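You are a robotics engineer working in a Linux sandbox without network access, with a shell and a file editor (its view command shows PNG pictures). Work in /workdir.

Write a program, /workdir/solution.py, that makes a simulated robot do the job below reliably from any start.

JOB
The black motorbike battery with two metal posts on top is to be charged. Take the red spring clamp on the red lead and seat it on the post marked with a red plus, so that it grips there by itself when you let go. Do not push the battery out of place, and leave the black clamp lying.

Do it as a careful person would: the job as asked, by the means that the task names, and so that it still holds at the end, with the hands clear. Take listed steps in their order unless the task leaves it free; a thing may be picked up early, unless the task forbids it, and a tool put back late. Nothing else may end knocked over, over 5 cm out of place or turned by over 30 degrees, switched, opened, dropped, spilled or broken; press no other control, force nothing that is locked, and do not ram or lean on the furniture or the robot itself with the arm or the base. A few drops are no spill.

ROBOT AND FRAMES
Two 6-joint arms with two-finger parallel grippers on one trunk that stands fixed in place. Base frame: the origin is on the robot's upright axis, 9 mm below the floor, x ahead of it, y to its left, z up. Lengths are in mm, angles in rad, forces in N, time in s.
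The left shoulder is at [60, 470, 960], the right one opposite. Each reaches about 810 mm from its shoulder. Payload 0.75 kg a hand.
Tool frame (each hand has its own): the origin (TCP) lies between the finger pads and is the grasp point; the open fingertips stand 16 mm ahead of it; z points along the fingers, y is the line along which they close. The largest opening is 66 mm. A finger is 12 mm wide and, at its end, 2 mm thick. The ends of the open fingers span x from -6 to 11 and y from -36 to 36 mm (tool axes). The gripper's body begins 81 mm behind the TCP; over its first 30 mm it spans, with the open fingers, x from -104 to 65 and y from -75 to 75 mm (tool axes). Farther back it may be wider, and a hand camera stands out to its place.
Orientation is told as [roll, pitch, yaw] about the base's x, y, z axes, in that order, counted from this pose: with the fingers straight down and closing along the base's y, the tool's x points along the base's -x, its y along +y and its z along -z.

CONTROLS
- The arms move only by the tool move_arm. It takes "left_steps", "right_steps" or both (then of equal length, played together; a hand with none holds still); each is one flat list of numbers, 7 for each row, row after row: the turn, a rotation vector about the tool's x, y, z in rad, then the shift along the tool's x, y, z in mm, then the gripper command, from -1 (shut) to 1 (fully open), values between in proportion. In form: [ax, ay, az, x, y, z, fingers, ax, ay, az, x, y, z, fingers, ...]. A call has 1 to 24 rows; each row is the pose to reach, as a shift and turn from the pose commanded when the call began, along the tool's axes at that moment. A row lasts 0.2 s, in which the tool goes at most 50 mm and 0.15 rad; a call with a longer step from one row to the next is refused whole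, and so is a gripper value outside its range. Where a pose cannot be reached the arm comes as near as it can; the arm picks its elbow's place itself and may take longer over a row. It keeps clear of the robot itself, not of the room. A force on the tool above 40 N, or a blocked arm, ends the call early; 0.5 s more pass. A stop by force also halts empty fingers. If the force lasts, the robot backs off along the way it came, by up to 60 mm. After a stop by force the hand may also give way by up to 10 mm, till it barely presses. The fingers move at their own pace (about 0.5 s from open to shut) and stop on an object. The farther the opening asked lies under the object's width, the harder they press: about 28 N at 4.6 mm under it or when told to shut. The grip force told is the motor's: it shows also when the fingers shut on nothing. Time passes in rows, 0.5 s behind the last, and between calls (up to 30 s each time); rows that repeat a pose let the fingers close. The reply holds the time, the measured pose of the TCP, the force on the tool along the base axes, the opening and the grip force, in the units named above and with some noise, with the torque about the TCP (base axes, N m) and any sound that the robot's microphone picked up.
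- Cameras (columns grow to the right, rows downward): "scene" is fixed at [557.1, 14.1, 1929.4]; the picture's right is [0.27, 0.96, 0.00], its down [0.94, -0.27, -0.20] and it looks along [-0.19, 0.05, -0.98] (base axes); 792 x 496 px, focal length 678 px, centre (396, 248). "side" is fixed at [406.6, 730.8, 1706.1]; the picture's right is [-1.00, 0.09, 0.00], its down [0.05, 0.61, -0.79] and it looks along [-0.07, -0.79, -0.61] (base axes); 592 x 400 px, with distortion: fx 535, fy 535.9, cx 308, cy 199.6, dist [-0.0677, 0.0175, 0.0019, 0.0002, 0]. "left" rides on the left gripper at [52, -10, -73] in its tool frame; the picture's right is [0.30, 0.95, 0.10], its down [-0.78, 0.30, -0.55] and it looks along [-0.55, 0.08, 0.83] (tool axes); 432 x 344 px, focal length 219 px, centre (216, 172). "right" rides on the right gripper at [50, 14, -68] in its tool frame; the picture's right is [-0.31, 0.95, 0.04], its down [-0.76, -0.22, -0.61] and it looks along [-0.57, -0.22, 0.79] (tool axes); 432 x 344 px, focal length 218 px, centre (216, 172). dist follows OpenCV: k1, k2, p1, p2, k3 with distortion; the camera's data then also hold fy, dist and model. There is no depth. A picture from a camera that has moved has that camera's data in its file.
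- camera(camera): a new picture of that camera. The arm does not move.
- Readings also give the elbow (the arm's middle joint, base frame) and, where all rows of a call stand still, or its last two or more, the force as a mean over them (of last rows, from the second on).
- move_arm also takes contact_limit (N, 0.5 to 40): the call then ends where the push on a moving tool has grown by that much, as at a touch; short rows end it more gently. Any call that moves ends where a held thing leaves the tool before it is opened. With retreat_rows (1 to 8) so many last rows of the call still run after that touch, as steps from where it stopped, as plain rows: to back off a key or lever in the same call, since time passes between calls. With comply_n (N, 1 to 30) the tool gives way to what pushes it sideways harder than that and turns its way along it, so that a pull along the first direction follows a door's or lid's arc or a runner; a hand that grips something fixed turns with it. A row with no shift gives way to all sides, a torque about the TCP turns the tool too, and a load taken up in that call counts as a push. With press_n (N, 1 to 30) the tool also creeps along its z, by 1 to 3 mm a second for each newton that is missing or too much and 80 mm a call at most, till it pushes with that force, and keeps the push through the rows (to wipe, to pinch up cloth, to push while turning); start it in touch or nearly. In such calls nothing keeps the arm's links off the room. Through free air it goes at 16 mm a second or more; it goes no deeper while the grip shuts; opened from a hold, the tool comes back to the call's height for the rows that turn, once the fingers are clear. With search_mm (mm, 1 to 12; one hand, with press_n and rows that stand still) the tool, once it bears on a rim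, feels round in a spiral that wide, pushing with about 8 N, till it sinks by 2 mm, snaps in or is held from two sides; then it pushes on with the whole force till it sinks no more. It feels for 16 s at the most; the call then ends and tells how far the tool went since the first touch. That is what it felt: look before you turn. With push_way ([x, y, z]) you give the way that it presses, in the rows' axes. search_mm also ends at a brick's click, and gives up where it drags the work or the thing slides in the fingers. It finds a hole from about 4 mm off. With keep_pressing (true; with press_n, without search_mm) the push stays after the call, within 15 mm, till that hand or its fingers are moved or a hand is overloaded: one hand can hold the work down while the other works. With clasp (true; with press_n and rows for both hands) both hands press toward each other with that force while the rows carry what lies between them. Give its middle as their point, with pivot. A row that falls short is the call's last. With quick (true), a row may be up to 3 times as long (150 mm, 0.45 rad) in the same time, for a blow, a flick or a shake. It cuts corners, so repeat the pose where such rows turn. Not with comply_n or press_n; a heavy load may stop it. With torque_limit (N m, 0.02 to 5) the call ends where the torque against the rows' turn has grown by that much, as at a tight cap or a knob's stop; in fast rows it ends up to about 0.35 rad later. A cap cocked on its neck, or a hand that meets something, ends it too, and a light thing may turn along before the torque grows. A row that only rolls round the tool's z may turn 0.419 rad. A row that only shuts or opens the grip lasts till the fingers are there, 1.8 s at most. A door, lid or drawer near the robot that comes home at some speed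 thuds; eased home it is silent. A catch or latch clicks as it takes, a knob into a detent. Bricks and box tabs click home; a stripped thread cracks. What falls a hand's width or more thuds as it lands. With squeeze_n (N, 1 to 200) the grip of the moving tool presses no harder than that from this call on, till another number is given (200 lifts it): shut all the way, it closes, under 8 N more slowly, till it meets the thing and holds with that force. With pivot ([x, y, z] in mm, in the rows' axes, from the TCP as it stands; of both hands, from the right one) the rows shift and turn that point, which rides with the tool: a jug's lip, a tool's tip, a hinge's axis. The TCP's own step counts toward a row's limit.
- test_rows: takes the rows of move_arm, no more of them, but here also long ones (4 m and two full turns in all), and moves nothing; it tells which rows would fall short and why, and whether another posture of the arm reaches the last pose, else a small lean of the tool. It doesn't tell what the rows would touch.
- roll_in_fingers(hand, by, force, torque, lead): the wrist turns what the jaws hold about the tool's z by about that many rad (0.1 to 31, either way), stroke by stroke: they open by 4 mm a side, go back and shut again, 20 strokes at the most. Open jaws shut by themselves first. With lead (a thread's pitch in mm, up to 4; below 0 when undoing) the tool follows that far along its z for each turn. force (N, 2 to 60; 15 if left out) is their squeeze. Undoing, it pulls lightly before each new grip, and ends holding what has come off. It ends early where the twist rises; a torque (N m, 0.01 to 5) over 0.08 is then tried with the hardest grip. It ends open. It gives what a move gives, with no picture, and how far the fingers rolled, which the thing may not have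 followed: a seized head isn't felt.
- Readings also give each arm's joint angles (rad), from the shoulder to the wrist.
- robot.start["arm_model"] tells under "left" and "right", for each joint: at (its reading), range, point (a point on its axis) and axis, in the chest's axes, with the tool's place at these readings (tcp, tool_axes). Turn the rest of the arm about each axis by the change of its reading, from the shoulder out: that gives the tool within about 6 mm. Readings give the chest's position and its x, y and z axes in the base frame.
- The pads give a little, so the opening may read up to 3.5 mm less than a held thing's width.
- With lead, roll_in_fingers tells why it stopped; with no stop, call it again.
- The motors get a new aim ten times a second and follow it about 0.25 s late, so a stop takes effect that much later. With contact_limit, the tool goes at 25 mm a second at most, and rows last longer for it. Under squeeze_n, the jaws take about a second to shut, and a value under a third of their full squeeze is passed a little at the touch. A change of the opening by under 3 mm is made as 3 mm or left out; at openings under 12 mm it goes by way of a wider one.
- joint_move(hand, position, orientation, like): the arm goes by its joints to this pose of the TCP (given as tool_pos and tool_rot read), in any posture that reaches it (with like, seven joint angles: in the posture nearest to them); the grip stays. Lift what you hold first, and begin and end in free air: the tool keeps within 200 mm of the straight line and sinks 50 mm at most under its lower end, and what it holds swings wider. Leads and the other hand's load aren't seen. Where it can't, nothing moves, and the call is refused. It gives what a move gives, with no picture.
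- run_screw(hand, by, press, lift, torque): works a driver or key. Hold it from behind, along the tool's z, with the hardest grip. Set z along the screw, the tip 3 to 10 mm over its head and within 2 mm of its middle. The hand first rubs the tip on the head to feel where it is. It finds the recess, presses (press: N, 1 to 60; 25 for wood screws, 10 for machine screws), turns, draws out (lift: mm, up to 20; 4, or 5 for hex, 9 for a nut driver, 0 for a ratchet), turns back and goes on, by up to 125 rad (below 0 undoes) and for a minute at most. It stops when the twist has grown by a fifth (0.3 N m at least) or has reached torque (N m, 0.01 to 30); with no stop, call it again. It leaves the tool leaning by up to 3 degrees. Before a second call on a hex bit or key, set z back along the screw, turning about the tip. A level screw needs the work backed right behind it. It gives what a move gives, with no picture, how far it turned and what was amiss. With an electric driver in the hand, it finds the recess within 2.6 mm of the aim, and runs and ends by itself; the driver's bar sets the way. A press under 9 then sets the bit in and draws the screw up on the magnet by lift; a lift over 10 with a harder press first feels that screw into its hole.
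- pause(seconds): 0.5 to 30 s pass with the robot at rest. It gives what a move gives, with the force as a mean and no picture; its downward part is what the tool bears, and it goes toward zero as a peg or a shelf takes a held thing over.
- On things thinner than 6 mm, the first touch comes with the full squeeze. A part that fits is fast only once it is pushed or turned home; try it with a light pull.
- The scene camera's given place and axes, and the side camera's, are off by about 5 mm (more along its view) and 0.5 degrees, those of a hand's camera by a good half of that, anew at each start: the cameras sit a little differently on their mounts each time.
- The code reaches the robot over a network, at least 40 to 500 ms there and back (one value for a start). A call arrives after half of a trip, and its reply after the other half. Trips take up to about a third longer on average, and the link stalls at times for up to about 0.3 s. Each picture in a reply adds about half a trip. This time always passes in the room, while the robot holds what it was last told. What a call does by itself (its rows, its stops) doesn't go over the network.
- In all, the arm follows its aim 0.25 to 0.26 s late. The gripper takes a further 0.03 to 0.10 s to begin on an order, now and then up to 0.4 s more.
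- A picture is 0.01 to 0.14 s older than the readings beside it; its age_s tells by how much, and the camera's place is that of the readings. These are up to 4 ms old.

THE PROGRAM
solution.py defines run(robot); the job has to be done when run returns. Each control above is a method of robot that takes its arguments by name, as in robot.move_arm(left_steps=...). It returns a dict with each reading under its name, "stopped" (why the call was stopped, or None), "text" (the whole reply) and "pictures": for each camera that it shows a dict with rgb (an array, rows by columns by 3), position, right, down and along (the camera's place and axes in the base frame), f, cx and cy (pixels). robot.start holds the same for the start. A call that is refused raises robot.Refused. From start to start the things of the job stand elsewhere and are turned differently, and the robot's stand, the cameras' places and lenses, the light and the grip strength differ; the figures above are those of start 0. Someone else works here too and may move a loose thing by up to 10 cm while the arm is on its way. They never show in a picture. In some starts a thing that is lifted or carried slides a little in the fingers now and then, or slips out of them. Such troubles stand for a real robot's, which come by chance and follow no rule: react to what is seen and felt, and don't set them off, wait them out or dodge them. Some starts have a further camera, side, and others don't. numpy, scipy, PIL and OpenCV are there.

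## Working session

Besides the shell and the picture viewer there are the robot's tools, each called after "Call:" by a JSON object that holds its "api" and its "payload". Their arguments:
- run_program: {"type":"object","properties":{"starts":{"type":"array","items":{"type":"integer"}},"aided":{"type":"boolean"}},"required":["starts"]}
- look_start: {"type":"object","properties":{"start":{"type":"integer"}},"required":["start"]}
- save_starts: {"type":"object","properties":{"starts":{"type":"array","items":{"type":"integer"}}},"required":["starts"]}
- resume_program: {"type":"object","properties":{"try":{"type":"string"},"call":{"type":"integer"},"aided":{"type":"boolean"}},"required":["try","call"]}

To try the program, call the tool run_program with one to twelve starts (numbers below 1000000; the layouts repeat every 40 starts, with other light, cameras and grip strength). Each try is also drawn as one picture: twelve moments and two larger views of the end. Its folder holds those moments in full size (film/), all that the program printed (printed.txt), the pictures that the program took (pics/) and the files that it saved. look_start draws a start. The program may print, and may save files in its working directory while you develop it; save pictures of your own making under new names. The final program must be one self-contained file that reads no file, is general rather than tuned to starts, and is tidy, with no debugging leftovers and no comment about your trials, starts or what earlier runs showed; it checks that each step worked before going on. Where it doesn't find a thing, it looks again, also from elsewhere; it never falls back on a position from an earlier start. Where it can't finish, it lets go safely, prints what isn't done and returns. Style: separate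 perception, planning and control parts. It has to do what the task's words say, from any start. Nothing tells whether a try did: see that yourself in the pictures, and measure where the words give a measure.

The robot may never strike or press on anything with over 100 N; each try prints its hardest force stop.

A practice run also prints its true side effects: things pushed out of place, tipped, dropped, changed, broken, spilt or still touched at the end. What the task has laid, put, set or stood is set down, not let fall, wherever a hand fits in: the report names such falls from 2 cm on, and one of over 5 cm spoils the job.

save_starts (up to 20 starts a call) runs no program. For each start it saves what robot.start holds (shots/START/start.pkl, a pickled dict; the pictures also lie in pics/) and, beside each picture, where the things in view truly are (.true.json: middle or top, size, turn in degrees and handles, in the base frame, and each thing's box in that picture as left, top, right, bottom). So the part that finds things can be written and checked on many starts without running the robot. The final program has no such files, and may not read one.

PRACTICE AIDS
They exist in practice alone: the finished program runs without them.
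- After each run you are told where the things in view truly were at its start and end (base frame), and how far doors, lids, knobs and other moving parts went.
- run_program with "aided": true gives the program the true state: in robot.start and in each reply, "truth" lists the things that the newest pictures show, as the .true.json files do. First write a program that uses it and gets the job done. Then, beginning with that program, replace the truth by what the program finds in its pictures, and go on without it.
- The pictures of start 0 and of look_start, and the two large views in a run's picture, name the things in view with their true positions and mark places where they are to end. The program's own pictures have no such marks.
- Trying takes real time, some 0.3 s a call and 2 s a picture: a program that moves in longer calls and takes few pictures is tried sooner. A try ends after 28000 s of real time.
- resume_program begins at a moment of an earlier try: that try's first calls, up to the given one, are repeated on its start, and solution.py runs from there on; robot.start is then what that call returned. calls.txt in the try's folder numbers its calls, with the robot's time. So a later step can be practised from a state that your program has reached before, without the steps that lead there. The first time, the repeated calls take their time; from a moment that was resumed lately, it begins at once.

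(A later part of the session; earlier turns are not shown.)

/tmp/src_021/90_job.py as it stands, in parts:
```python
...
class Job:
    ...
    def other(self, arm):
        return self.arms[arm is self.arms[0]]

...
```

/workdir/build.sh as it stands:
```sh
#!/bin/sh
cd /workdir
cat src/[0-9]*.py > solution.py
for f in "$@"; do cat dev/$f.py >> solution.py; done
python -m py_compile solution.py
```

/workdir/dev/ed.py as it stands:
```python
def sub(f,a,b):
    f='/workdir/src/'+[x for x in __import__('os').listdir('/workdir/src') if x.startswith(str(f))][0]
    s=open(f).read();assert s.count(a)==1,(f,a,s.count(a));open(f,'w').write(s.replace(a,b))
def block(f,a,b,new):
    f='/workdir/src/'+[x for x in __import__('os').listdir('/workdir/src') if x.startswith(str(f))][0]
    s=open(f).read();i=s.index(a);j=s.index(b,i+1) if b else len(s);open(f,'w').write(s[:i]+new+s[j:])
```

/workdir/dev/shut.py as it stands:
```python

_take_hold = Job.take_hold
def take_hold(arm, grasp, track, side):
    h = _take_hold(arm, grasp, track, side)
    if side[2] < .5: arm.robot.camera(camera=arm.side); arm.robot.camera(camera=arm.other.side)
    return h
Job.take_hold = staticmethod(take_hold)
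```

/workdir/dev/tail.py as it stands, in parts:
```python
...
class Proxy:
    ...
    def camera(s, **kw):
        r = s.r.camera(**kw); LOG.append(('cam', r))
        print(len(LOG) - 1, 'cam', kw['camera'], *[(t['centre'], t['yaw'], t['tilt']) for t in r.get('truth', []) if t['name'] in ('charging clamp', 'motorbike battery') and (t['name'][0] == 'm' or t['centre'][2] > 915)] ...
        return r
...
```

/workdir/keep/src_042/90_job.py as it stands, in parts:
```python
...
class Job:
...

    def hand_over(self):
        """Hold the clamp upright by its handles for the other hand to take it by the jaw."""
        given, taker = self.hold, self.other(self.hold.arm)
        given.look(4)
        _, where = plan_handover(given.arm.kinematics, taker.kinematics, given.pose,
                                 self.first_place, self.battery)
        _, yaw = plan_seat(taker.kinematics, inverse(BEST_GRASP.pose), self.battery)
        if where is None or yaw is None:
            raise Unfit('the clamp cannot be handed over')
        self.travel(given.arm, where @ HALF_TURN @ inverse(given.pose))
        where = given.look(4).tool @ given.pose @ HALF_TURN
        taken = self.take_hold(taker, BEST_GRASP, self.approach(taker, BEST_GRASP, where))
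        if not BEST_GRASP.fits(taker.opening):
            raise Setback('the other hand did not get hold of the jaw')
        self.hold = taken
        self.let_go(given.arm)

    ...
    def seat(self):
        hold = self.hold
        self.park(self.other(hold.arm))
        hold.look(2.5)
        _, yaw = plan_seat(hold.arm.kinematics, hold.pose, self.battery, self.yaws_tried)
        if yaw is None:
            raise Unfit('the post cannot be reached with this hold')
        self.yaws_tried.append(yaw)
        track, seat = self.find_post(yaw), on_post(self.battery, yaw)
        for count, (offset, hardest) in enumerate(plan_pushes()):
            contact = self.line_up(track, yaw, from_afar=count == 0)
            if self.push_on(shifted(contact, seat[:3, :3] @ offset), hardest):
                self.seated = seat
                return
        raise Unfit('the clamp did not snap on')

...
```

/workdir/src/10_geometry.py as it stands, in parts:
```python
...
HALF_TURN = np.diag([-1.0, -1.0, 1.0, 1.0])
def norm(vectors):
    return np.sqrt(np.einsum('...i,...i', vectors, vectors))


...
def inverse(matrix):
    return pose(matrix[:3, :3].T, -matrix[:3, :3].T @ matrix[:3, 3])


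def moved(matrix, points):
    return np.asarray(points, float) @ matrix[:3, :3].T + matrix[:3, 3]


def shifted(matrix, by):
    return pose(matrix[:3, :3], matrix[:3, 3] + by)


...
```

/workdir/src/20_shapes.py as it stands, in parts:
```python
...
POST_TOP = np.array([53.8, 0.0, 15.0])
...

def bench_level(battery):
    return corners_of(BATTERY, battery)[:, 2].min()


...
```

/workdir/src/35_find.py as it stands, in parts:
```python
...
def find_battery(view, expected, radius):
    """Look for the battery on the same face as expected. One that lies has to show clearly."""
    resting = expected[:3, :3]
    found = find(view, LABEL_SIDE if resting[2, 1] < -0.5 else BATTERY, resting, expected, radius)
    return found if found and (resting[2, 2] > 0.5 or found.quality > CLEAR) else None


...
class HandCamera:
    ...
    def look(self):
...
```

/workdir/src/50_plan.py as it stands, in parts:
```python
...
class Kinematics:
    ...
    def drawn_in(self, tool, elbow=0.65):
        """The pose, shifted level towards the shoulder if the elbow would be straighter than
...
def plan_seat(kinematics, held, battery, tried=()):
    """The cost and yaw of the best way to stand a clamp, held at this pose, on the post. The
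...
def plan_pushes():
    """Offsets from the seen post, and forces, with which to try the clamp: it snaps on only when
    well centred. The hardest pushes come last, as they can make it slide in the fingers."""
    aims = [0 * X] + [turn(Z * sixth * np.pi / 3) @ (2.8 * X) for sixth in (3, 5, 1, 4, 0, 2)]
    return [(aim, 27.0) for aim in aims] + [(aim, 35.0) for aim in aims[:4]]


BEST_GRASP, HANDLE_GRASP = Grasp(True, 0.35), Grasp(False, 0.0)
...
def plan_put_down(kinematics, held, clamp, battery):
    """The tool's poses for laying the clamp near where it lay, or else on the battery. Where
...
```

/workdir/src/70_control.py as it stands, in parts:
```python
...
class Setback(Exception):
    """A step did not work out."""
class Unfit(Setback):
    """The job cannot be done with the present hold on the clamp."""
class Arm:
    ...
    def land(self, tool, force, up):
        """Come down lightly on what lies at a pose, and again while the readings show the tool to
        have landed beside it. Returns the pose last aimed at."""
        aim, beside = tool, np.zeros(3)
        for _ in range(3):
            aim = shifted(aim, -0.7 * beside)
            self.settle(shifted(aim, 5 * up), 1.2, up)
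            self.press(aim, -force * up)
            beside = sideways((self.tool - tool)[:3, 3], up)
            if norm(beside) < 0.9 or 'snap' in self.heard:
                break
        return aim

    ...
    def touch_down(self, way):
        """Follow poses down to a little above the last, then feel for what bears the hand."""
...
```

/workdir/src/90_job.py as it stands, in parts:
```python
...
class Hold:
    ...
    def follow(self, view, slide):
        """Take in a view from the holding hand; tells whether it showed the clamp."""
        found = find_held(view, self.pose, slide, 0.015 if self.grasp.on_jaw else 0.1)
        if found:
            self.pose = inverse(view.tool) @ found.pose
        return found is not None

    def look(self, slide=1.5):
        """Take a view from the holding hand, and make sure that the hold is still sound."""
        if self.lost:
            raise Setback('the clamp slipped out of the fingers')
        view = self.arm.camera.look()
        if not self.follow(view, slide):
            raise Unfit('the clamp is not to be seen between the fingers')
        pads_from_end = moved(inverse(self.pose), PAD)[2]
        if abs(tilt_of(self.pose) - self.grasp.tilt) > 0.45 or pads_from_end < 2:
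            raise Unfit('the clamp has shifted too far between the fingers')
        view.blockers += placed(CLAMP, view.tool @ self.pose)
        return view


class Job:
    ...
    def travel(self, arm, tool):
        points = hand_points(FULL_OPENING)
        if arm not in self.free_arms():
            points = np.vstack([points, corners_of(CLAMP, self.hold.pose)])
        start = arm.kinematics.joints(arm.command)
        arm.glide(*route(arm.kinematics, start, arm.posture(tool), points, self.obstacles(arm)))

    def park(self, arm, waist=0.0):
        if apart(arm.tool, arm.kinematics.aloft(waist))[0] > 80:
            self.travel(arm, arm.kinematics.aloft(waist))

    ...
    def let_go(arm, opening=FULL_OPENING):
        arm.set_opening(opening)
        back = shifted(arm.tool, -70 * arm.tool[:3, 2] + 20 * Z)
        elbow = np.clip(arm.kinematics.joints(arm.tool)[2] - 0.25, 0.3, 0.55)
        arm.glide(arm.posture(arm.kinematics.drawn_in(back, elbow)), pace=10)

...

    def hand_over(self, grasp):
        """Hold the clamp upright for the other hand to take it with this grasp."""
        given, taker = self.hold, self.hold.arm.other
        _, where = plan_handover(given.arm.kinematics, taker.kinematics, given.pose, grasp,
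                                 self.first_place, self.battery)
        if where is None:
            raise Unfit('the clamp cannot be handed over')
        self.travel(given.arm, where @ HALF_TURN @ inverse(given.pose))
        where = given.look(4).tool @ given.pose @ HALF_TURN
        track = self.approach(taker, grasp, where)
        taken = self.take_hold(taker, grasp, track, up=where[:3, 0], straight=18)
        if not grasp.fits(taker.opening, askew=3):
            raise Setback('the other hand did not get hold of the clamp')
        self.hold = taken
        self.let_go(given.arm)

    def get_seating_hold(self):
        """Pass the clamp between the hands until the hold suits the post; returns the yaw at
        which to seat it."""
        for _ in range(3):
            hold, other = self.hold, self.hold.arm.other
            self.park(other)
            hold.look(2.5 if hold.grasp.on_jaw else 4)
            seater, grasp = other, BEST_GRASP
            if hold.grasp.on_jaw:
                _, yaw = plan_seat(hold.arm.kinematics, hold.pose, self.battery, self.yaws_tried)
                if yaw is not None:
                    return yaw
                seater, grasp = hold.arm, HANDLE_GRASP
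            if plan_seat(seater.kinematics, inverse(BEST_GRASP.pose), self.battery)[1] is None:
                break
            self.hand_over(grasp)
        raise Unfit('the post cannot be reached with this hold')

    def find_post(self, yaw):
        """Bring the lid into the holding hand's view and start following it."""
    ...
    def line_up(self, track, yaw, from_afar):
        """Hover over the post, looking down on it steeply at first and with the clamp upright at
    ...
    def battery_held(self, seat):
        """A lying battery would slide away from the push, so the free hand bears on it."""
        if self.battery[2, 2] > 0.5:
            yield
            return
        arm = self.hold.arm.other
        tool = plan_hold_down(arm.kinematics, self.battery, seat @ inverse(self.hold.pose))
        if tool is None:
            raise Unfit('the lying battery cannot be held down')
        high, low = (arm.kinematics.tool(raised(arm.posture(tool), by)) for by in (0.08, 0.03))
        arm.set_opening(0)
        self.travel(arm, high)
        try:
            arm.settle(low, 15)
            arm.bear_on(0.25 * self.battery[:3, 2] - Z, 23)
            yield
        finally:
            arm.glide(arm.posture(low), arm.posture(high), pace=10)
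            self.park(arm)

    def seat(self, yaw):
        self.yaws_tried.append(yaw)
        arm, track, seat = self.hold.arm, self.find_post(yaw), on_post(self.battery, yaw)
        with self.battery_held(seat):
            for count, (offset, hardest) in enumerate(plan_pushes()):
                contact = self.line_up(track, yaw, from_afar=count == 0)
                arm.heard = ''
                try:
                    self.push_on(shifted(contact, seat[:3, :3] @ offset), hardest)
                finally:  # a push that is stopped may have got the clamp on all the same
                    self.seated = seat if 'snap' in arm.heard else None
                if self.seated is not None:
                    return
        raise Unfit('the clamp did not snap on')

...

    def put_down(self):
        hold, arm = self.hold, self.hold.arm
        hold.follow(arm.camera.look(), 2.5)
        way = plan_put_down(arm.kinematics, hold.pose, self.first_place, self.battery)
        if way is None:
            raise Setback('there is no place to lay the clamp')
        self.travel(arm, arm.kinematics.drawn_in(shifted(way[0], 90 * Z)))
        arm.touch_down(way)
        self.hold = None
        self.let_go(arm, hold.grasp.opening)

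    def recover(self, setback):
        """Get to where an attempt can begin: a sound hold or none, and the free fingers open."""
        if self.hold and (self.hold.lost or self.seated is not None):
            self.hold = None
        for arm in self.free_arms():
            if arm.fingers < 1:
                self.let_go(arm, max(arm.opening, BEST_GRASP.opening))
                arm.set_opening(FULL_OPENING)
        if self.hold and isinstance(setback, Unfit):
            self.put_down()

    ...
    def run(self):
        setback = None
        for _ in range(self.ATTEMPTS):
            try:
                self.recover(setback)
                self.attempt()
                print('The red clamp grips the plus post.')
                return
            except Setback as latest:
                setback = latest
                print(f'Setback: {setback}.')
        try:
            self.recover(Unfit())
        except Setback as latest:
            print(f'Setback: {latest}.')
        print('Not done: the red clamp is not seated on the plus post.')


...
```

```bash
cd /workdir && export OMP_NUM_THREADS=1 OPENBLAS_NUM_THREADS=1 && python - <<'E'
exec(open('dev/ed.py').read())
sub(90,'''    def look(self, slide=1.5):
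        """Take a view from the holding hand, and make sure that the hold is still sound."""''','''    def look(self, slide=1.5, bite=2):
        """Take a view from the holding hand, and make sure that the hold is still sound: with the
        clamp not swung far, and the pads at least that far from its end."""''')
sub(90,"pads_from_end < 2:","pads_from_end < bite:")
block(90,'    def hand_over(','        _, where','''    def hand_over(self):
        """Hold the clamp upright for the other hand to take it by its free end."""
        given, taker = self.hold, self.hold.arm.other
        grasp = HANDLE_GRASP if given.grasp.on_jaw else BEST_GRASP
''')
sub(90,"""        self.travel(given.arm, where @ HALF_TURN @ inverse(given.pose))
        where = given.look(4).tool""","""        self.park(taker)
        self.travel(given.arm, where @ HALF_TURN @ inverse(given.pose))
        where = given.look(4, bite=-8).tool""")
block(90,'''            hold, other = self.hold, self.hold.arm.other''',"        raise Unfit('the post cannot",'''            hold = self.hold
            seater = hold.arm if hold.grasp.on_jaw else hold.arm.other
            self.park(hold.arm.other)
            hold.look(2.5 if hold.grasp.on_jaw else 4)
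            if hold.grasp.on_jaw:
                _, yaw = plan_seat(seater.kinematics, hold.pose, self.battery, self.yaws_tried)
                if yaw is not None:
                    return yaw
            if plan_seat(seater.kinematics, inverse(BEST_GRASP.pose), self.battery)[1] is None:
                break
            self.hand_over()
''')
block(90,'    def put_down(','    def recover(','''    def put_down(self):
        """Lay the clamp down or, if this hand reaches no place for it, pass it to the other."""
        hold, arm = self.hold, self.hold.arm
        hold.follow(arm.camera.look(), 2.5)
        way = plan_put_down(arm.kinematics, hold.pose, self.first_place, self.battery)
        if way is None:
            self.hand_over()
            return
        self.travel(arm, arm.kinematics.drawn_in(shifted(way[0], 90 * Z)))
        arm.touch_down(way)
        self.hold = None
        self.let_go(arm, hold.grasp.opening)

''')
sub(90,'''        try:
            self.recover(Unfit())
        except Setback as latest:
            print(f'Setback: {latest}.')
''','''        for _ in range(3):
            with suppress(Setback):
                self.recover(Unfit())
''')
E
./build.sh; grep "battery" runs/056_start405/printed.txt | grep fit | awk '$NF>0.6' | cut -c7-50 | tr '\n' ';'; echo; grep -v "fit\| cam " runs/056_start413/printed.txt | sed -n 18,34p | cut -c1-110;  grep "fit.*clamp" runs/056_start413/printed.txt | sed -n '/fit3[3-9]/,/fit40/p' | cut -c1-100
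```

```text
fit3 battery [ 468.    51.4 1000.5] d [ 0.6 ;fit11 battery [ 468.    51.4 1000.7] d [ 0. ;fit12 battery [ 468.    51.4 1000.5] d [ 0. ;fit17 battery [ 468.    51.4 1000.6] d [-0. ;fit18 battery [ 468.    51.4 1000.6] d [ 0. ;fit21 battery [478.2  59.3 996.6] d [ 7.2 10;fit22 battery [478.2  59.5 996.8] d [ 2.3 -1;fit25 battery [477.2  58.4 996.3] d [-0.5 -1;fit27 battery [477.6  57.8 996.8] d [ 0.6 -0;fit29 battery [476.9  57.8 996.9] d [-0.6 -0;fit33 battery [476.9  57.6 996.9] d [ 0.  -0;fit37 battery [472.9  60.6 996.9] d [-4.7  1;fit41 battery [472.2  60.4 996.6] d [-0.6 -0;fit45 battery [469.9  62.3 996.6] d [-2.8  1;fit47 battery [469.   62.3 996.6] d [-0.8 -0;fit49 battery [465.3  64.5 996.6] d [-4.1  1;fit51 battery [464.8  63.9 996.5] d [-0.3 -0;fit53 battery [461.4  66.  996.5] d [-3.8  1;fit55 battery [460.6  65.6 996.7] d [-0.7 -0;
27 l approach>travel 61.5 [289.0, 41.6, 1061.4] e,w 0.78 1.712 F [-12.09, 15.93, -7.69] gap 65.9  
30 l pick_up>take_hold>set_opening 64.9 [289.0, 39.8, 1061.4] e,w 0.77 1.712 F [-12.88, 17.24, -8.97] gap 41.9
31 l take_hold>settle 68.2 [282.7, 25.1, 971.3] e,w 1.02 1.45 F [1.8, -1.5, 6.6] gap 41.9  
33 l take_hold>settle 70.9 [287.1, 15.2, 926.5] e,w 1.03 1.388 F [-1.8, 2.7, 3.0] gap 41.9  
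35 l take_hold>settle 73.8 [286.8, 10.0, 903.6] e,w 1.06 1.326 F [2.3, -1.9, 4.8] gap 41.9  
37 l pick_up>take_hold>set_opening 75.8 [286.8, 9.9, 903.3] e,w 1.06 1.325 F [2.74, -2.4, 4.66] gap 21.3  
38 l pick_up>lift 77.2 [284.8, 11.4, 911.4] e,w 1.03 1.374 F [-4.3, 5.7, -6.2] gap 21.3  
40 l pick_up>lift 79.6 [282.0, 16.6, 1050.6] e,w 1.02 1.381 F [9.2, -12.7, 0.2] gap 21.1  
42 l draw_slack>travel 85.7 [438.7, 91.6, 1185.9] e,w 0.99 1.747 F [-3.75, 0.92, 3.05] gap 20.9  
43 l attempt>draw_slack 90.1 [395.9, 115.1, 1291.2] e,w 0.87 1.751 F [1.7, -1.7, -7.4] gap 20.9  
44 l attempt>draw_slack 92.1 [440.3, 92.5, 1186.2] e,w 0.98 1.749 F [1.6, 0.0, 4.3] gap 20.9  
45 l draw_slack>travel 97.8 [281.1, 17.1, 1049.8] e,w 1.02 1.391 F [10.31, -12.69, 1.46] gap 20.9  
48 l find_post>travel 103.4 [333.6, -38.4, 1092.5] e,w 0.98 1.052 F [-5.31, 17.13, -5.41] gap 20.9  
Setback: the clamp has shifted too far between the fingers.
51 l put_down>travel 109.2 [318.9, 83.6, 996.8] e,w 0.88 1.731 F [-13.07, 15.44, -6.3] gap 20.9  
52 l put_down>touch_down 112.4 [319.6, 83.0, 934.7] e,w 1.04 1.541 F [1.44, -2.34, 5.12] gap 20.9  
53 l touch_down>settle 115.0 [319.7, 84.2, 927.6] e,w 1.05 1.539 F [1.0, -1.2, 5.9] gap 20.9  
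      fit33 clamp [272.4   5.8 894.8] d [1.1 0.1 2.5] [ 0.3 -0.  -0.5] Q 0.92
      fit34 clamp [274.    6.1 894.6] d [-0.1 -0.1  1.6] [0.2 0.2 0.5] Q 0.91
      fit35 clamp [271.3   8.3 904.3] d [ 1.7  0.1 -0.2] [-0.6  1.7  1.1] Q 0.87
      fit36 clamp [ 269.9   11.7 1042. ] d [-0.2 -0.   0. ] [-0.4 -1.4  0.7] Q 0.82
      fit39 clamp [ 270.2   12.9 1043.1] d [2.2 0.2 1.2] [-1.8 -1.5 -0.9] Q 0.61
      fit40 clamp [ 335.4  -39.7 1084.4] d [1.8 0.5 4.5] [-0.9 -3.9 -0.1] Q 0.77
```

```bash
cd /workdir && export OMP_NUM_THREADS=1 OPENBLAS_NUM_THREADS=1 && python - <<'E'
exec(open('dev/ed.py').read())
sub(20,'''def bench_level(''','''def stands(battery):
    return battery[2, 2] > 0.5


def bench_level(''')
sub(90,"if self.battery[2, 2] > 0.5:","if stands(self.battery):")
sub(35,"(resting[2, 2] > 0.5 or","(stands(expected) or")
sub(90,'''        with self.battery_held(seat):
            for count, (offset, hardest) in enumerate(plan_pushes()):
                contact = self.line_up(track, yaw, from_afar=count == 0)
''','''        posts_seen = []
        with self.battery_held(seat):
            for offset, hardest in plan_pushes():
                contact = self.line_up(track, yaw, from_afar=not posts_seen)
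                posts_seen.append(moved(track.pose, POST_TOP)[:2])
                if stands(self.battery) and norm(posts_seen[-1] - posts_seen[0]) > 4:
                    self.lead_caught = True
                    raise Setback('the battery is being dragged along')
''')
E
cat > dev/unfit.py <<'E'

_seat = Job.seat
def seat(job, yaw, done=[]):
    if not done:
        done.append(1); job.find_post(yaw); raise Unfit('forced')
    _seat(job, yaw)
Job.seat = seat
E
sed -i 's/def take_hold(arm, grasp, track, side):/def take_hold(arm, grasp, track, **k):/; s/_take_hold(arm, grasp, track, side)/_take_hold(arm, grasp, track, **k)/; s/if side\[2\] < .5:/if k:/' dev/shut.py
./build.sh tail unfit
```

```text
(no output)
```

Call:
{"api": "run_program", "payload": {"starts": [418,437,430], "aided": true}}

```text
start 418: the program ran to its end; ended at 573 s after 274 calls; force stops 0; side effects: none; picture: runs/058_start418/film.png
truly, at the start (base frame, mm): charging clamp middle [498.0, 112.0, 897.0], turned -90.0 degrees; motorbike battery middle [521.0, -50.0, 958.0], turned -66.0 degrees; charging clamp middle [499.0, 232.0, 897.0], turned -90.0 degrees; battery pack middle [535.0, -290.0, 916.0], turned -83.0 degrees
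truly, at the end (base frame, mm): charging clamp middle [521.0, -43.0, 1017.0], turned -94.0 degrees; motorbike battery middle [521.0, -50.0, 958.0], turned -66.0 degrees; hand brush middle [531.0, 751.0, 928.0], turned -95.0 degrees; clean spark plug middle [522.0, -525.0, 899.0], turned -7.0 degrees
truly, parts that move: battery charger switch turns from 0 (shut) to 90 (open) degrees: 0 at the start, 0 to 0 on the way, 0 at the end; charger mode dial turns from 0 (shut) to 90 (open) degrees: 0 at the start, 0 to 0 on the way, 0 at the end; electrics bench first drawer slides from 0 (shut) to 440 (open) mm: 0 at the start, 0 to 0 on the way, 0 at the end; electrics bench second drawer slides from 0 (shut) to 440 (open) mm: 87.4 at the start, 87.4 to 87.4 on the way, 87.4 at the end; tool pack charger switch turns from 0 (shut) to 90 (open) degrees: 0 at the start, 0 to 0 on the way, 0 at the end

start 437: the program ran to its end; ended at 290 s after 113 calls; force stops 0; side effects: none; picture: runs/058_start437/film.png
truly, at the start (base frame, mm): charging clamp middle [346.0, 121.0, 889.0], turned -84.0 degrees; motorbike battery middle [496.0, -60.0, 949.0], turned -32.0 degrees; charging clamp middle [335.0, 241.0, 889.0], turned -84.0 degrees; battery pack middle [405.0, -267.0, 907.0], turned -90.0 degrees; black charging lead middle [451.0, 317.0, 885.0]; red charging lead middle [532.0, 97.0, 885.0]; battery pack middle [540.0, -254.0, 907.0], turned -61.0 degrees; charger mode dial middle [625.0, 110.0, 966.0], turned to 0.0 degrees (shut 0.0, open 90.0); battery charger switch middle [617.0, 183.0, 938.0], turned to 0.0 degrees (shut 0.0, open 90.0); tool pack charger switch middle [652.0, -165.0, 938.0], turned to 0.0 degrees (shut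 0.0, open 90.0)
truly, at the end (base frame, mm): charging clamp middle [543.0, -88.0, 1061.0], turned 150.0 degrees; motorbike battery middle [497.0, -60.0, 949.0], turned -31.0 degrees; clean spark plug middle [428.0, -522.0, 890.0], turned -24.0 degrees; hand brush middle [314.0, 761.0, 920.0], turned -89.0 degrees; battery pack middle [405.0, -267.0, 907.0], turned -90.0 degrees; black charging lead middle [451.0, 317.0, 885.0]; charging clamp middle [335.0, 241.0, 889.0], turned -84.0 degrees; sooty spark plug middle [546.0, -563.0, 890.0], turned 26.0 degrees; battery pack middle [540.0, -254.0, 907.0], turned -61.0 degrees
truly, parts that move: charger mode dial turns from 0 (shut) to 90 (open) degrees: 0 at the start, 0 to 0 on the way, 0 at the end; battery charger switch turns from 0 (shut) to 90 (open) degrees: 0 at the start, 0 to 0 on the way, 0 at the end; tool pack charger switch turns from 0 (shut) to 90 (open) degrees: 0 at the start, 0 to 0 on the way, 0 at the end; electrics bench first drawer slides from 0 (shut) to 440 (open) mm: 0 at the start, 0 to 0 on the way, 0 at the end; electrics bench second drawer slides from 0 (shut) to 440 (open) mm: 0 at the start, 0 to 0 on the way, 0 at the end; electrics bench third drawer slides from 0 (shut) to 440 (open) mm: 0 at the start, 0 to 0 on the way, 0 at the end; injectors drawer slides from 0 (shut) to 133 (open) mm: 0 at the start, 0 to 0 on the way, 0 at the end; spark plug tester hood turns from 0 (shut) to 100 (open) degrees: -0 at the start, -0 to -0 on the way, -0 at the end

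start 430: the program ran to its end; ended at 309 s after 139 calls; force stops 0; side effects: none; picture: runs/058_start430/film.png
truly, at the start (base frame, mm): charging clamp middle [562.0, 4.0, 885.0], turned -95.0 degrees; motorbike battery middle [626.0, -196.0, 946.0], turned 162.0 degrees; battery pack middle [551.0, -380.0, 904.0], turned -136.0 degrees; hand brush middle [647.0, 638.0, 916.0], turned -100.0 degrees
truly, at the end (base frame, mm): charging clamp middle [574.0, -179.0, 1057.0], turned -93.0 degrees; motorbike battery middle [626.0, -195.0, 946.0], turned 162.0 degrees; battery pack middle [551.0, -380.0, 904.0], turned -136.0 degrees; clean spark plug middle [568.0, -628.0, 887.0], turned -33.0 degrees; hand brush middle [647.0, 638.0, 916.0], turned -100.0 degrees
truly, parts that move: charger mode dial turns from 0 (shut) to 90 (open) degrees: 0 at the start, 0 to 0 on the way, 0 at the end; battery charger switch turns from 0 (shut) to 90 (open) degrees: 0 at the start, 0 to 0 on the way, 0 at the end; tool pack charger switch turns from 0 (shut) to 90 (open) degrees: 0 at the start, 0 to 0 on the way, 0 at the end; electrics bench first drawer slides from 0 (shut) to 440 (open) mm: 0 at the start, 0 to 0 on the way, 0 at the end; electrics bench second drawer slides from 0 (shut) to 440 (open) mm: 61.1 at the start, 61.1 to 61.1 on the way, 61.1 at the end; electrics bench third drawer slides from 0 (shut) to 440 (open) mm: 84.4 at the start, 84.4 to 84.4 on the way, 84.4 at the end; injectors drawer slides from 0 (shut) to 133 (open) mm: 25.4 at the start, 25.4 to 25.4 on the way, 25.4 at the end
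```

```bash
cd /workdir; ls -d runs/* | tail -5; wc -l src/*; cat runs/058_start418/printed.txt | cut -c1-220 | head -150
```

```text
runs/057_start430
runs/057_start437
runs/058_start418
runs/058_start430
runs/058_start437
  130 src/10_geometry.py
  129 src/20_shapes.py
  230 src/30_fit.py
  155 src/35_find.py
  356 src/50_plan.py
  147 src/70_control.py
  404 src/90_job.py
 1551 total
      fit0 fingers [ 276.2  106.4 1159. ] d [-6.1  0.2  6.4] [-0.1 -0.  -0.1] Q 0.78
      fit1 fingers [ 270.5  -98.4 1161.6] d [1.6 2.1 2.9] [ 0.6 -0.2 -0.6] Q 0.91
1 l park>travel 5.7 [321.8, 473.4, 1206.7] e,w 1.36 1.658 F [10.01, -0.95, 13.47] gap 66.1  
2 r park>travel 11.3 [322.4, -472.0, 1207.7] e,w 1.36 1.656 F [8.72, 0.79, 12.74] gap 66.1  
3 cam scene ([521.0, -50.0, 958.0], -66.0, 0)
      fit2 battery [446.9   3.6 992.3] d [-3.   3.6 -8.8] [0.9 0.2 0.4] Q 0.15
      fit3 battery [ 523.9  -45.2 1016.2] d [-2.5 -0.1 15.1] [-0.2  0.   1.6] Q 0.96
      fit4 battery [ 455.1  203.1 1027.1] d [ 2.7 -6.9 26. ] [-0.5  0.6  4.4] Q 0.35
4 cam scene ([521.0, -50.0, 958.0], -66.0, 0)
      fit5 clamp [495.7 -25.9 903.7] d [ -2.6 -19.3 -28. ] [ 0.2 -1.3  0.4] Q 0.17
      fit6 clamp [458.  117.4 896.9] d [-7.4 -0.2 -0.3] [-0.4 -0.6  0.8] Q 0.85
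      fit7 clamp [566.5 101.9 888.8] d [-15.4  -0.4   0.9] [-1.8 -0.9  0.2] Q 0.46
      fit8 clamp [474.8  79.2 913.9] d [ 9.6  1.1 -0.6] [-2.6  0.2 -0.4] Q 0.17
5 l approach>travel 22.7 [497.7, 153.0, 1056.9] e,w 0.66 1.529 F [-20.17, 16.07, -10.17] gap 66.1  
6 cam left ([521.0, -50.0, 958.0], -66.0, 0)
      fit9 fingers [ 505.   152.5 1052.1] d [-6.1  0.2  6.4] [-0.2 -0.  -0.2] Q 0.99
      fit10 clamp [454.6 110.7 902.4] d [ 5.2  6.8 -3.7] [-0.9  0.  -0.8] Q 0.91
      fit11 clamp [454.5 110.8 902.6] d [ 5.6 -0.8 -1.3] [-1.  -0.  -0.4] Q 0.9
      fit12 clamp [567.   90.6 892.4] d [-4.7 -2.9 -2.2] [-1.8  0.6  0.6] Q 0.37
7 cam scene ([521.0, -50.0, 958.0], -66.0, 0)
      fit13 battery [ 523.8  -45.2 1016.1] d [ 0.  -0.  -0.1] [-0.4 -0.   0. ] Q 0.96
      fit14 battery [ 523.8  -45.2 1016.2] d [-0.  -0.  -0.1] [-0.2 -0.   0. ] Q 0.96
8 l pick_up>take_hold>set_opening 26.4 [498.3, 152.5, 1057.7] e,w 0.66 1.531 F [-16.43, 13.36, -7.89] gap 59.8  
9 l take_hold>settle 29.8 [511.6, 120.4, 988.2] e,w 0.74 1.335 F [0.82, 0.28, 4.66] gap 59.8  
10 cam left ([521.0, -50.0, 958.0], -66.0, 0)
      fit15 clamp [454.6 110.8 903.4] d [ 1.  -0.1 -0. ] [ 0.1 -0.1  0.3] Q 0.94
11 l take_hold>settle 32.8 [506.5, 112.9, 937.3] e,w 0.86 1.21 F [3.26, -1.61, 6.18] gap 59.8  
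12 cam left ([521.0, -50.0, 958.0], -66.0, 0)
      fit16 clamp [454.9 110.5 902.3] d [-1.   0.3  0.3] [0.  0.6 0. ] Q 0.95
13 l take_hold>settle 36.4 [507.3, 110.3, 914.4] e,w 0.91 1.133 F [2.19, -0.87, 5.34] gap 59.8  
14 cam left ([521.0, -50.0, 958.0], -66.0, 0)
      fit17 clamp [454.9 110.2 902.5] d [ 0.2  0.3 -0. ] [-0.  -0.2 -0. ] Q 0.93
15 l take_hold>settle 40.3 [506.2, 111.6, 912.7] e,w 0.93 1.121 F [5.35, -3.62, 7.49] gap 59.8  
16 cam left ([521.0, -50.0, 958.0], -66.0, 0)
      fit18 clamp [454.9 110.2 902.4] d [-0.2 -0.  -0. ] [0. 0. 0.] Q 0.93
17 l pick_up>take_hold>set_opening 42.7 [506.2, 111.6, 912.3] e,w 0.93 1.121 F [-4.56, 4.75, 3.88] gap 38.1  
18 l pick_up>lift 44.3 [503.3, 112.4, 924.0] e,w 0.89 1.189 F [-15.9, 12.7, -5.8] gap 38.1  
19 cam left ([521.0, -50.0, 958.0], -66.0, 0)
      fit19 clamp [451.5 111.1 915. ] d [ 0.2  0.8 -0.3] [0.9 0.2 5.5] Q 0.93
20 l pick_up>lift 47.0 [498.2, 118.5, 1054.7] e,w 0.88 1.196 F [10.0, -9.2, 0.7] gap 38.1  
21 cam scene ([492.0, 115.0, 1038.0], -90.0, 85) ([521.0, -50.0, 958.0], -66.0, 0)
      fit20 battery [ 523.9  -45.2 1016.1] d [ 0.  0. -0.] [-0.4 -0.  -0. ] Q 0.96
      fit21 battery [ 523.9  -45.2 1016.2] d [-0.   0.   0.1] [-0.2 -0.  -0. ] Q 0.96
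22 cam left ([492.0, 115.0, 1038.0], -90.0, 85) ([521.0, -50.0, 958.0], -66.0, 0)
      fit22 clamp [ 448.8  114.8 1037.7] d [ 0.   0.8 -0. ] [ 0.8 -0.1  5.2] Q 0.78
      fit23 clamp [ 448.8  114.8 1037.7] d [ 0.   0.8 -0. ] [ 0.8 -0.1  5.2] Q 0.77
      fit24 clamp [ 448.8  114.8 1037.7] d [ 0.   0.8 -0. ] [ 0.8 -0.1  5.1] Q 0.77
      fit25 clamp [ 448.8  114.8 1037.7] d [ 0.   0.8 -0. ] [ 0.8 -0.1  5.1] Q 0.78
      fit26 clamp [ 448.8  114.8 1037.7] d [ 0.   0.8 -0. ] [ 0.8 -0.1  5.1] Q 0.77
      fit27 clamp [ 448.8  114.8 1037.7] d [ 0.   0.8 -0. ] [ 0.8 -0.1  5.2] Q 0.78
      fit28 clamp [ 448.8  116.  1037.4] d [ 0.1 -0.5 -0. ] [-0.6 -0.5  1.7] Q 0.64
      fit29 clamp [ 448.8  114.8 1037.7] d [ 0.   0.8 -0. ] [ 0.8 -0.1  5.2] Q 0.77
23 l hand_over>travel 57.0 [409.6, 2.5, 1135.0] e,w 1.04 1.215 F [2.7, -3.6, 6.0] gap 38.1  
24 l hand_over>travel 59.6 [456.9, 14.1, 1171.9] e,w 1.1 1.22 F [3.59, -3.25, 5.66] gap 38.1  
25 cam left ([457.0, 0.0, 1160.0], -179.0, 2) ([521.0, -50.0, 958.0], -66.0, 0)
      fit30 clamp [ 455.6    0.8 1121.2] d [-0.3  1.2  0.1] [1.2 0.1 5.5] Q 0.8
26 r approach>travel 66.5 [446.7, -179.3, 1141.9] e,w 1.3 1.288 F [-16.1, -5.7, -5.5] gap 66.1  
27 r approach>travel 68.0 [455.8, -158.2, 1136.5] e,w 1.29 1.255 F [-15.77, -6.0, -5.85] gap 66.1  
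28 cam right ([457.0, 0.0, 1160.0], -179.0, 2) ([521.0, -50.0, 958.0], -66.0, 0)
      fit31 clamp [ 451.3    2.8 1108.3] d [ -2.1  -4.4 -12.9] [-0.5 -1.9  2.2] Q 0.87
      fit32 clamp [ 451.3    3.2 1108.1] d [-1.5  0.6  1.9] [-0.5 -1.1  2.2] Q 0.85
      fit33 clamp [619.6   5.8 972.8] d [ 6.1 -3.2  4. ] [-3.4  0.1  0.5] Q 0.23
      fit34 clamp [ 617.5   -7.6 1092.1] d [11.1  6.2 -3.8] [ 4.6 -1.6 -1.1] Q 0.37
29 r hand_over>take_hold>set_opening 70.7 [456.2, -157.6, 1137.6] e,w 1.29 1.253 F [-11.35, -5.0, -2.8] gap 42.0  
30 r take_hold>settle 74.5 [453.6, -76.2, 1126.6] e,w 1.11 1.155 F [-17.4, -9.9, -5.7] gap 42.0  
31 cam right ([457.0, 0.0, 1160.0], -179.0, 2) ([521.0, -50.0, 958.0], -66.0, 0)
      fit35 clamp [ 453.4    1.2 1110.3] d [1.8 2.  2. ] [ 0.3  0.  -0. ] Q 0.87
32 r take_hold>settle 78.6 [455.3, -29.5, 1124.4] e,w 0.98 1.077 F [-16.1, -11.6, -5.2] gap 42.0  
33 cam right ([457.0, 0.0, 1160.0], -179.0, 2) ([521.0, -50.0, 958.0], -66.0, 0)
      fit36 clamp [ 454.4    1.8 1111.3] d [-0.5  1.1  1.1] [ 0.2  0.7 -0.1] Q 0.86
34 r take_hold>settle 82.8 [454.6, -4.8, 1125.8] e,w 0.91 1.044 F [-18.4, -13.5, -7.1] gap 42.0  
35 cam right ([457.0, 0.0, 1160.0], -179.0, 2) ([521.0, -50.0, 958.0], -66.0, 0)
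      fit37 clamp [ 455.2    3.3 1112.3] d [-1.5  0.9  1. ] [ 0.2  0.6 -0.2] Q 0.87
36 r take_hold>settle 86.9 [461.1, -6.7, 1125.4] e,w 0.9 1.042 F [-18.5, -13.9, -6.5] gap 42.0  
37 r take_hold>settle 90.7 [458.4, -8.4, 1126.8] e,w 0.91 1.042 F [-19.1, -14.3, -7.2] gap 42.0  
38 r take_hold>settle 94.2 [461.1, -7.9, 1127.1] e,w 0.89 1.044 F [-18.9, -14.1, -6.8] gap 42.0  
39 r take_hold>settle 97.8 [462.6, -10.3, 1126.9] e,w 0.9 1.038 F [-18.7, -13.7, -7.4] gap 42.0  
40 cam right ([457.0, 0.0, 1160.0], -180.0, 2) ([521.0, -50.0, 958.0], -66.0, 0)
      fit38 clamp [ 455.5    3.  1110.7] d [ 0.3  0.2 -1.6] [ 0.1  0.8 -0.1] Q 0.94
41 r take_hold>settle 102.1 [462.5, -11.2, 1126.0] e,w 0.93 1.03 F [-18.0, -13.0, -6.7] gap 42.0  
42 r take_hold>settle 105.7 [458.5, -6.4, 1124.0] e,w 0.92 1.031 F [-17.8, -14.3, -6.2] gap 42.0  
43 r take_hold>settle 109.4 [461.5, -9.2, 1124.8] e,w 0.92 1.031 F [-18.1, -13.8, -7.2] gap 42.0  
44 r take_hold>settle 113.0 [462.5, -12.2, 1125.7] e,w 0.93 1.026 F [-16.7, -14.2, -6.7] gap 42.0  
45 cam right ([457.0, 0.0, 1160.0], -180.0, 2) ([521.0, -50.0, 958.0], -66.0, 0)
      fit39 clamp [ 455.3    3.2 1110.5] d [-0.2 -0.2 -0.2] [ 0.   0.2 -0.1] Q 0.94
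46 r hand_over>take_hold>set_opening 115.3 [461.0, -10.3, 1125.9] e,w 0.93 1.026 F [-16.95, -11.21, -1.45] gap 21.3  
47 l hand_over>let_go>set_opening 117.1 [459.8, 16.0, 1172.0] e,w 1.1 1.22 F [2.71, -1.98, 5.65] gap 66.1  
48 l hand_over>let_go 119.7 [473.7, 79.9, 1157.2] e,w 1.24 1.358 F [19.9, -11.3, -1.6] gap 66.1  
49 l park>travel 126.4 [382.0, 306.5, 1172.4] e,w 1.32 1.564 F [13.8, -3.0, 7.8] gap 66.1  
50 l park>travel 129.8 [324.3, 473.3, 1207.8] e,w 1.36 1.648 F [9.79, -0.64, 10.45] gap 66.1  
51 cam right ([461.0, 2.0, 1161.0], 180.0, 2) ([521.0, -50.0, 958.0], -66.0, 0)
      fit40 clamp [ 460.5    5.4 1111.4] d [-0.1  0.2  0.9] [1.3 0.6 0.4] Q 0.89
52 r find_post>travel 133.5 [502.1, -126.3, 1096.9] e,w 1.03 1.023 F [19.59, 10.97, 5.87] gap 21.0  
53 cam right ([513.0, -104.0, 1121.0], 153.0, 25) ([521.0, -50.0, 958.0], -66.0, 0)
      fit41 clamp [ 504.7 -119.1 1077.8] d [ 0.1  0.1 -0. ] [ 1.  -0.   0.4] Q 0.8
      fit42 battery [ 520.5  -52.9 1005.1] d [  5.7  -6.2 -11. ] [-0.2 -2.3  1.6] Q 0.96
      fit43 battery [ 520.5  -52.9 1005.1] d [-10.3  12.7 -11.1] [-0.4 -2.3 -5.9] Q 0.96
Setback: forced.
54 cam right ([514.0, -104.0, 1121.0], 153.0, 25) ([521.0, -50.0, 958.0], -66.0, 0)
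      fit44 clamp [ 504.7 -119.1 1077.8] d [ 0.  0. -0.] [ 1.  -0.   0.4] Q 0.8
55 r put_down>travel 141.8 [496.5, -99.3, 1133.9] e,w 0.65 1.29 F [-19.9, -17.3, -15.8] gap 21.0  
56 r put_down>travel 142.8 [496.5, -99.3, 1133.9] e,w 0.65 1.29 F [-19.86, -17.32, -16.35] gap 21.0  
57 r put_down>touch_down 146.7 [549.3, -52.2, 1068.1] e,w 0.28 1.323 F [-24.49, -20.71, -13.11] gap 21.0  
58 r touch_down>settle 150.2 [557.8, -57.2, 1070.4] e,w 0.27 1.306 F [-17.22, -13.84, -8.12] gap 21.0  
59 r touch_down>settle 153.8 [549.7, -51.0, 1071.4] e,w 0.26 1.328 F [-10.42, -9.21, -3.83] gap 21.0  
60 r touch_down>press 155.4 [550.4, -50.8, 1066.6] e,w 0.28 1.311 F [9.18, 8.16, 8.45] gap 21.0  
61 r touch_down>press 157.2 [551.3, -49.8, 1052.6] e,w 0.34 1.276 F [16.9, 15.51, 9.55] gap 21.0  
62 r touch_down>press 159.0 [551.9, -49.5, 1042.1] e,w 0.37 1.251 F [19.86, 17.64, 8.22] gap 21.0  
63 r touch_down>press 160.8 [552.3, -49.0, 1037.5] e,w 0.39 1.232 F [26.54, 22.72, 12.17] gap 21.0  
64 r touch_down>press 162.6 [552.5, -49.4, 1036.3] e,w 0.42 1.21 F [27.62, 22.77, 12.34] gap 21.0  
65 r touch_down>press 164.3 [552.4, -49.8, 1034.7] e,w 0.45 1.185 F [25.82, 22.29, 12.75] gap 21.0  
66 r touch_down>press 166.1 [552.2, -49.9, 1034.6] e,w 0.48 1.164 F [24.94, 21.55, 13.48] gap 21.0  
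67 r touch_down>press 167.9 [552.2, -50.0, 1034.5] e,w 0.5 1.15 F [23.07, 19.35, 14.5] gap 21.0  
68 r touch_down>press 169.7 [552.0, -50.2, 1034.4] e,w 0.52 1.126 F [23.82, 20.63, 15.43] gap 21.0  
69 r touch_down>press 171.5 [552.0, -50.2, 1034.3] e,w 0.53 1.115 F [20.33, 17.9, 16.74] gap 21.0  
70 r touch_down>press 173.2 [552.0, -50.2, 1034.3] e,w 0.55 1.1 F [19.82, 17.15, 17.81] gap 21.0  
71 r touch_down>press 175.0 [551.9, -50.3, 1034.2] e,w 0.57 1.082 F [18.44, 16.32, 19.03] gap 21.0  
72 r put_down>let_go>set_opening 176.8 [551.5, -49.4, 1032.2] e,w 0.58 1.073 F [18.25, 16.18, 17.85] gap 41.3  
73 r put_down>let_go 179.8 [523.0, -72.5, 1086.4] e,w 0.58 1.23 F [-0.4, -0.1, -8.0] gap 42.0  
74 r park>travel 186.3 [414.0, -405.9, 1207.0] e,w 1.16 1.539 F [12.8, 3.2, 10.8] gap 42.0  
75 r park>travel 189.0 [323.2, -472.7, 1207.1] e,w 1.37 1.646 F [9.97, 0.84, 10.85] gap 42.0  
76 cam scene ([521.0, -43.0, 1017.0], -94.0, 94) ([521.0, -50.0, 958.0], -66.0, 0)
      fit45 battery [ 523.7  -45.2 1015.9] d [-0.1 -0.1 -0.2] [-0.1 -0.4  0.2] Q 0.57
      fit46 battery [ 437.6  -43.4 1019.3] d [0.7 2.1 3.2] [-1.1 -0.9  3.6] Q 0.13
      fit47 battery [ 454.8  206.5 1025.6] d [ 1.2 -3.2  9.5] [1.5 0.8 3.2] Q 0.32
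      fit48 battery [ 443.4   12.2 1025.9] d [3.2 0.6 9.8] [-0.6 -0.  -0.6] Q 0.28
77 cam side ([521.0, -43.0, 1017.0], -94.0, 94) ([521.0, -50.0, 958.0], -66.0, 0)
      fit49 battery [ 521.5  -44.4 1010.7] d [-1.7 -1.9 -5.4] [-0.5  0.6 -0. ] Q 0.48
      fit50 battery [ 501.3  -29.8 1013.7] d [-2.5 -1.4 -2.4] [0.3 0.8 1.9] Q 0.37
      fit51 battery [ 546.2  -12.5 1023.6] d [4.  8.1 7.5] [ 0.2 -0.4  2. ] Q 0.27
78 cam left ([521.0, -43.0, 1017.0], -94.0, 94) ([521.0, -50.0, 958.0], -66.0, 0)
      fit52 battery [ 523.9  -45.2 1016.1] d [0. 0. 0.] [0. 0. 0.] Q 0.0
79 cam right ([521.0, -43.0, 1017.0], -94.0, 94) ([521.0, -50.0, 958.0], -66.0, 0)
      fit53 battery [ 523.9  -45.2 1016.1] d [0. 0. 0.] [0. 0. 0.] Q 0.0
80 l park>travel 196.3 [243.6, 285.4, 1209.6] e,w 1.36 1.655 F [7.16, -5.64, 12.83] gap 66.1  
81 r park>travel 199.8 [241.8, -285.9, 1207.9] e,w 1.37 1.655 F [1.43, 0.08, -5.48] gap 42.0  
82 cam scene ([521.0, -43.0, 1017.0], -94.0, 94) ([521.0, -50.0, 958.0], -66.0, 0)
      fit54 battery [ 523.7  -45.2 1016.1] d [-0.1 -0.1 -0. ] [-0.2 -0.4  0.2] Q 0.57
      fit55 battery [ 443.4  -43.3 1038.1] d [ 4.2 -2.6 21.9] [-0.1 -0.3  0.9] Q 0.28
      fit56 battery [ 455.3  205.9 1030.3] d [ 1.8 -3.8 14.2] [0.4 0.  0.2] Q 0.31
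      fit57 battery [ 441.6    5.1 1015. ] d [-1.2 -1.8 -1.1] [0.6 0.1 0.7] Q 0.2
83 cam side ([521.0, -43.0, 1017.0], -94.0, 94) ([521.0, -50.0, 958.0], -66.0, 0)
      fit58 battery [ 521.4  -44.4 1010.6] d [-1.7 -1.9 -5.5] [-0.4  0.6  0. ] Q 0.48
84 cam left ([521.0, -43.0, 1017.0], -94.0, 94) ([521.0, -50.0, 958.0], -66.0, 0)
      fit59 battery [ 518.   -56.8 1017.1] d [  8.2 -10.1   1. ] [ 1.  -0.6 -0.7] Q 0.39
      fit60 battery [ 286.2  220.1 1016.7] d [ 2.1 -1.3  0.5] [ 0.3  1.4 -0.1] Q 0.28
      fit61 battery [ 266.1  103.7 1047.3] d [-28.2  -2.3  31.2] [1.2 1.1 2. ] Q 0.31
      fit62 battery [353.1  99.  999.5] d [ 13.3 -14.5 -16.6] [-1.7 -2.2  5.2] Q 0.36
85 cam right ([521.0, -43.0, 1017.0], -94.0, 94) ([521.0, -50.0, 958.0], -66.0, 0)
      fit63 battery [ 524.   -50.4 1004.7] d [  4.8  -2.  -11.5] [ 1.2 -2.1  0.8] Q 0.41
```

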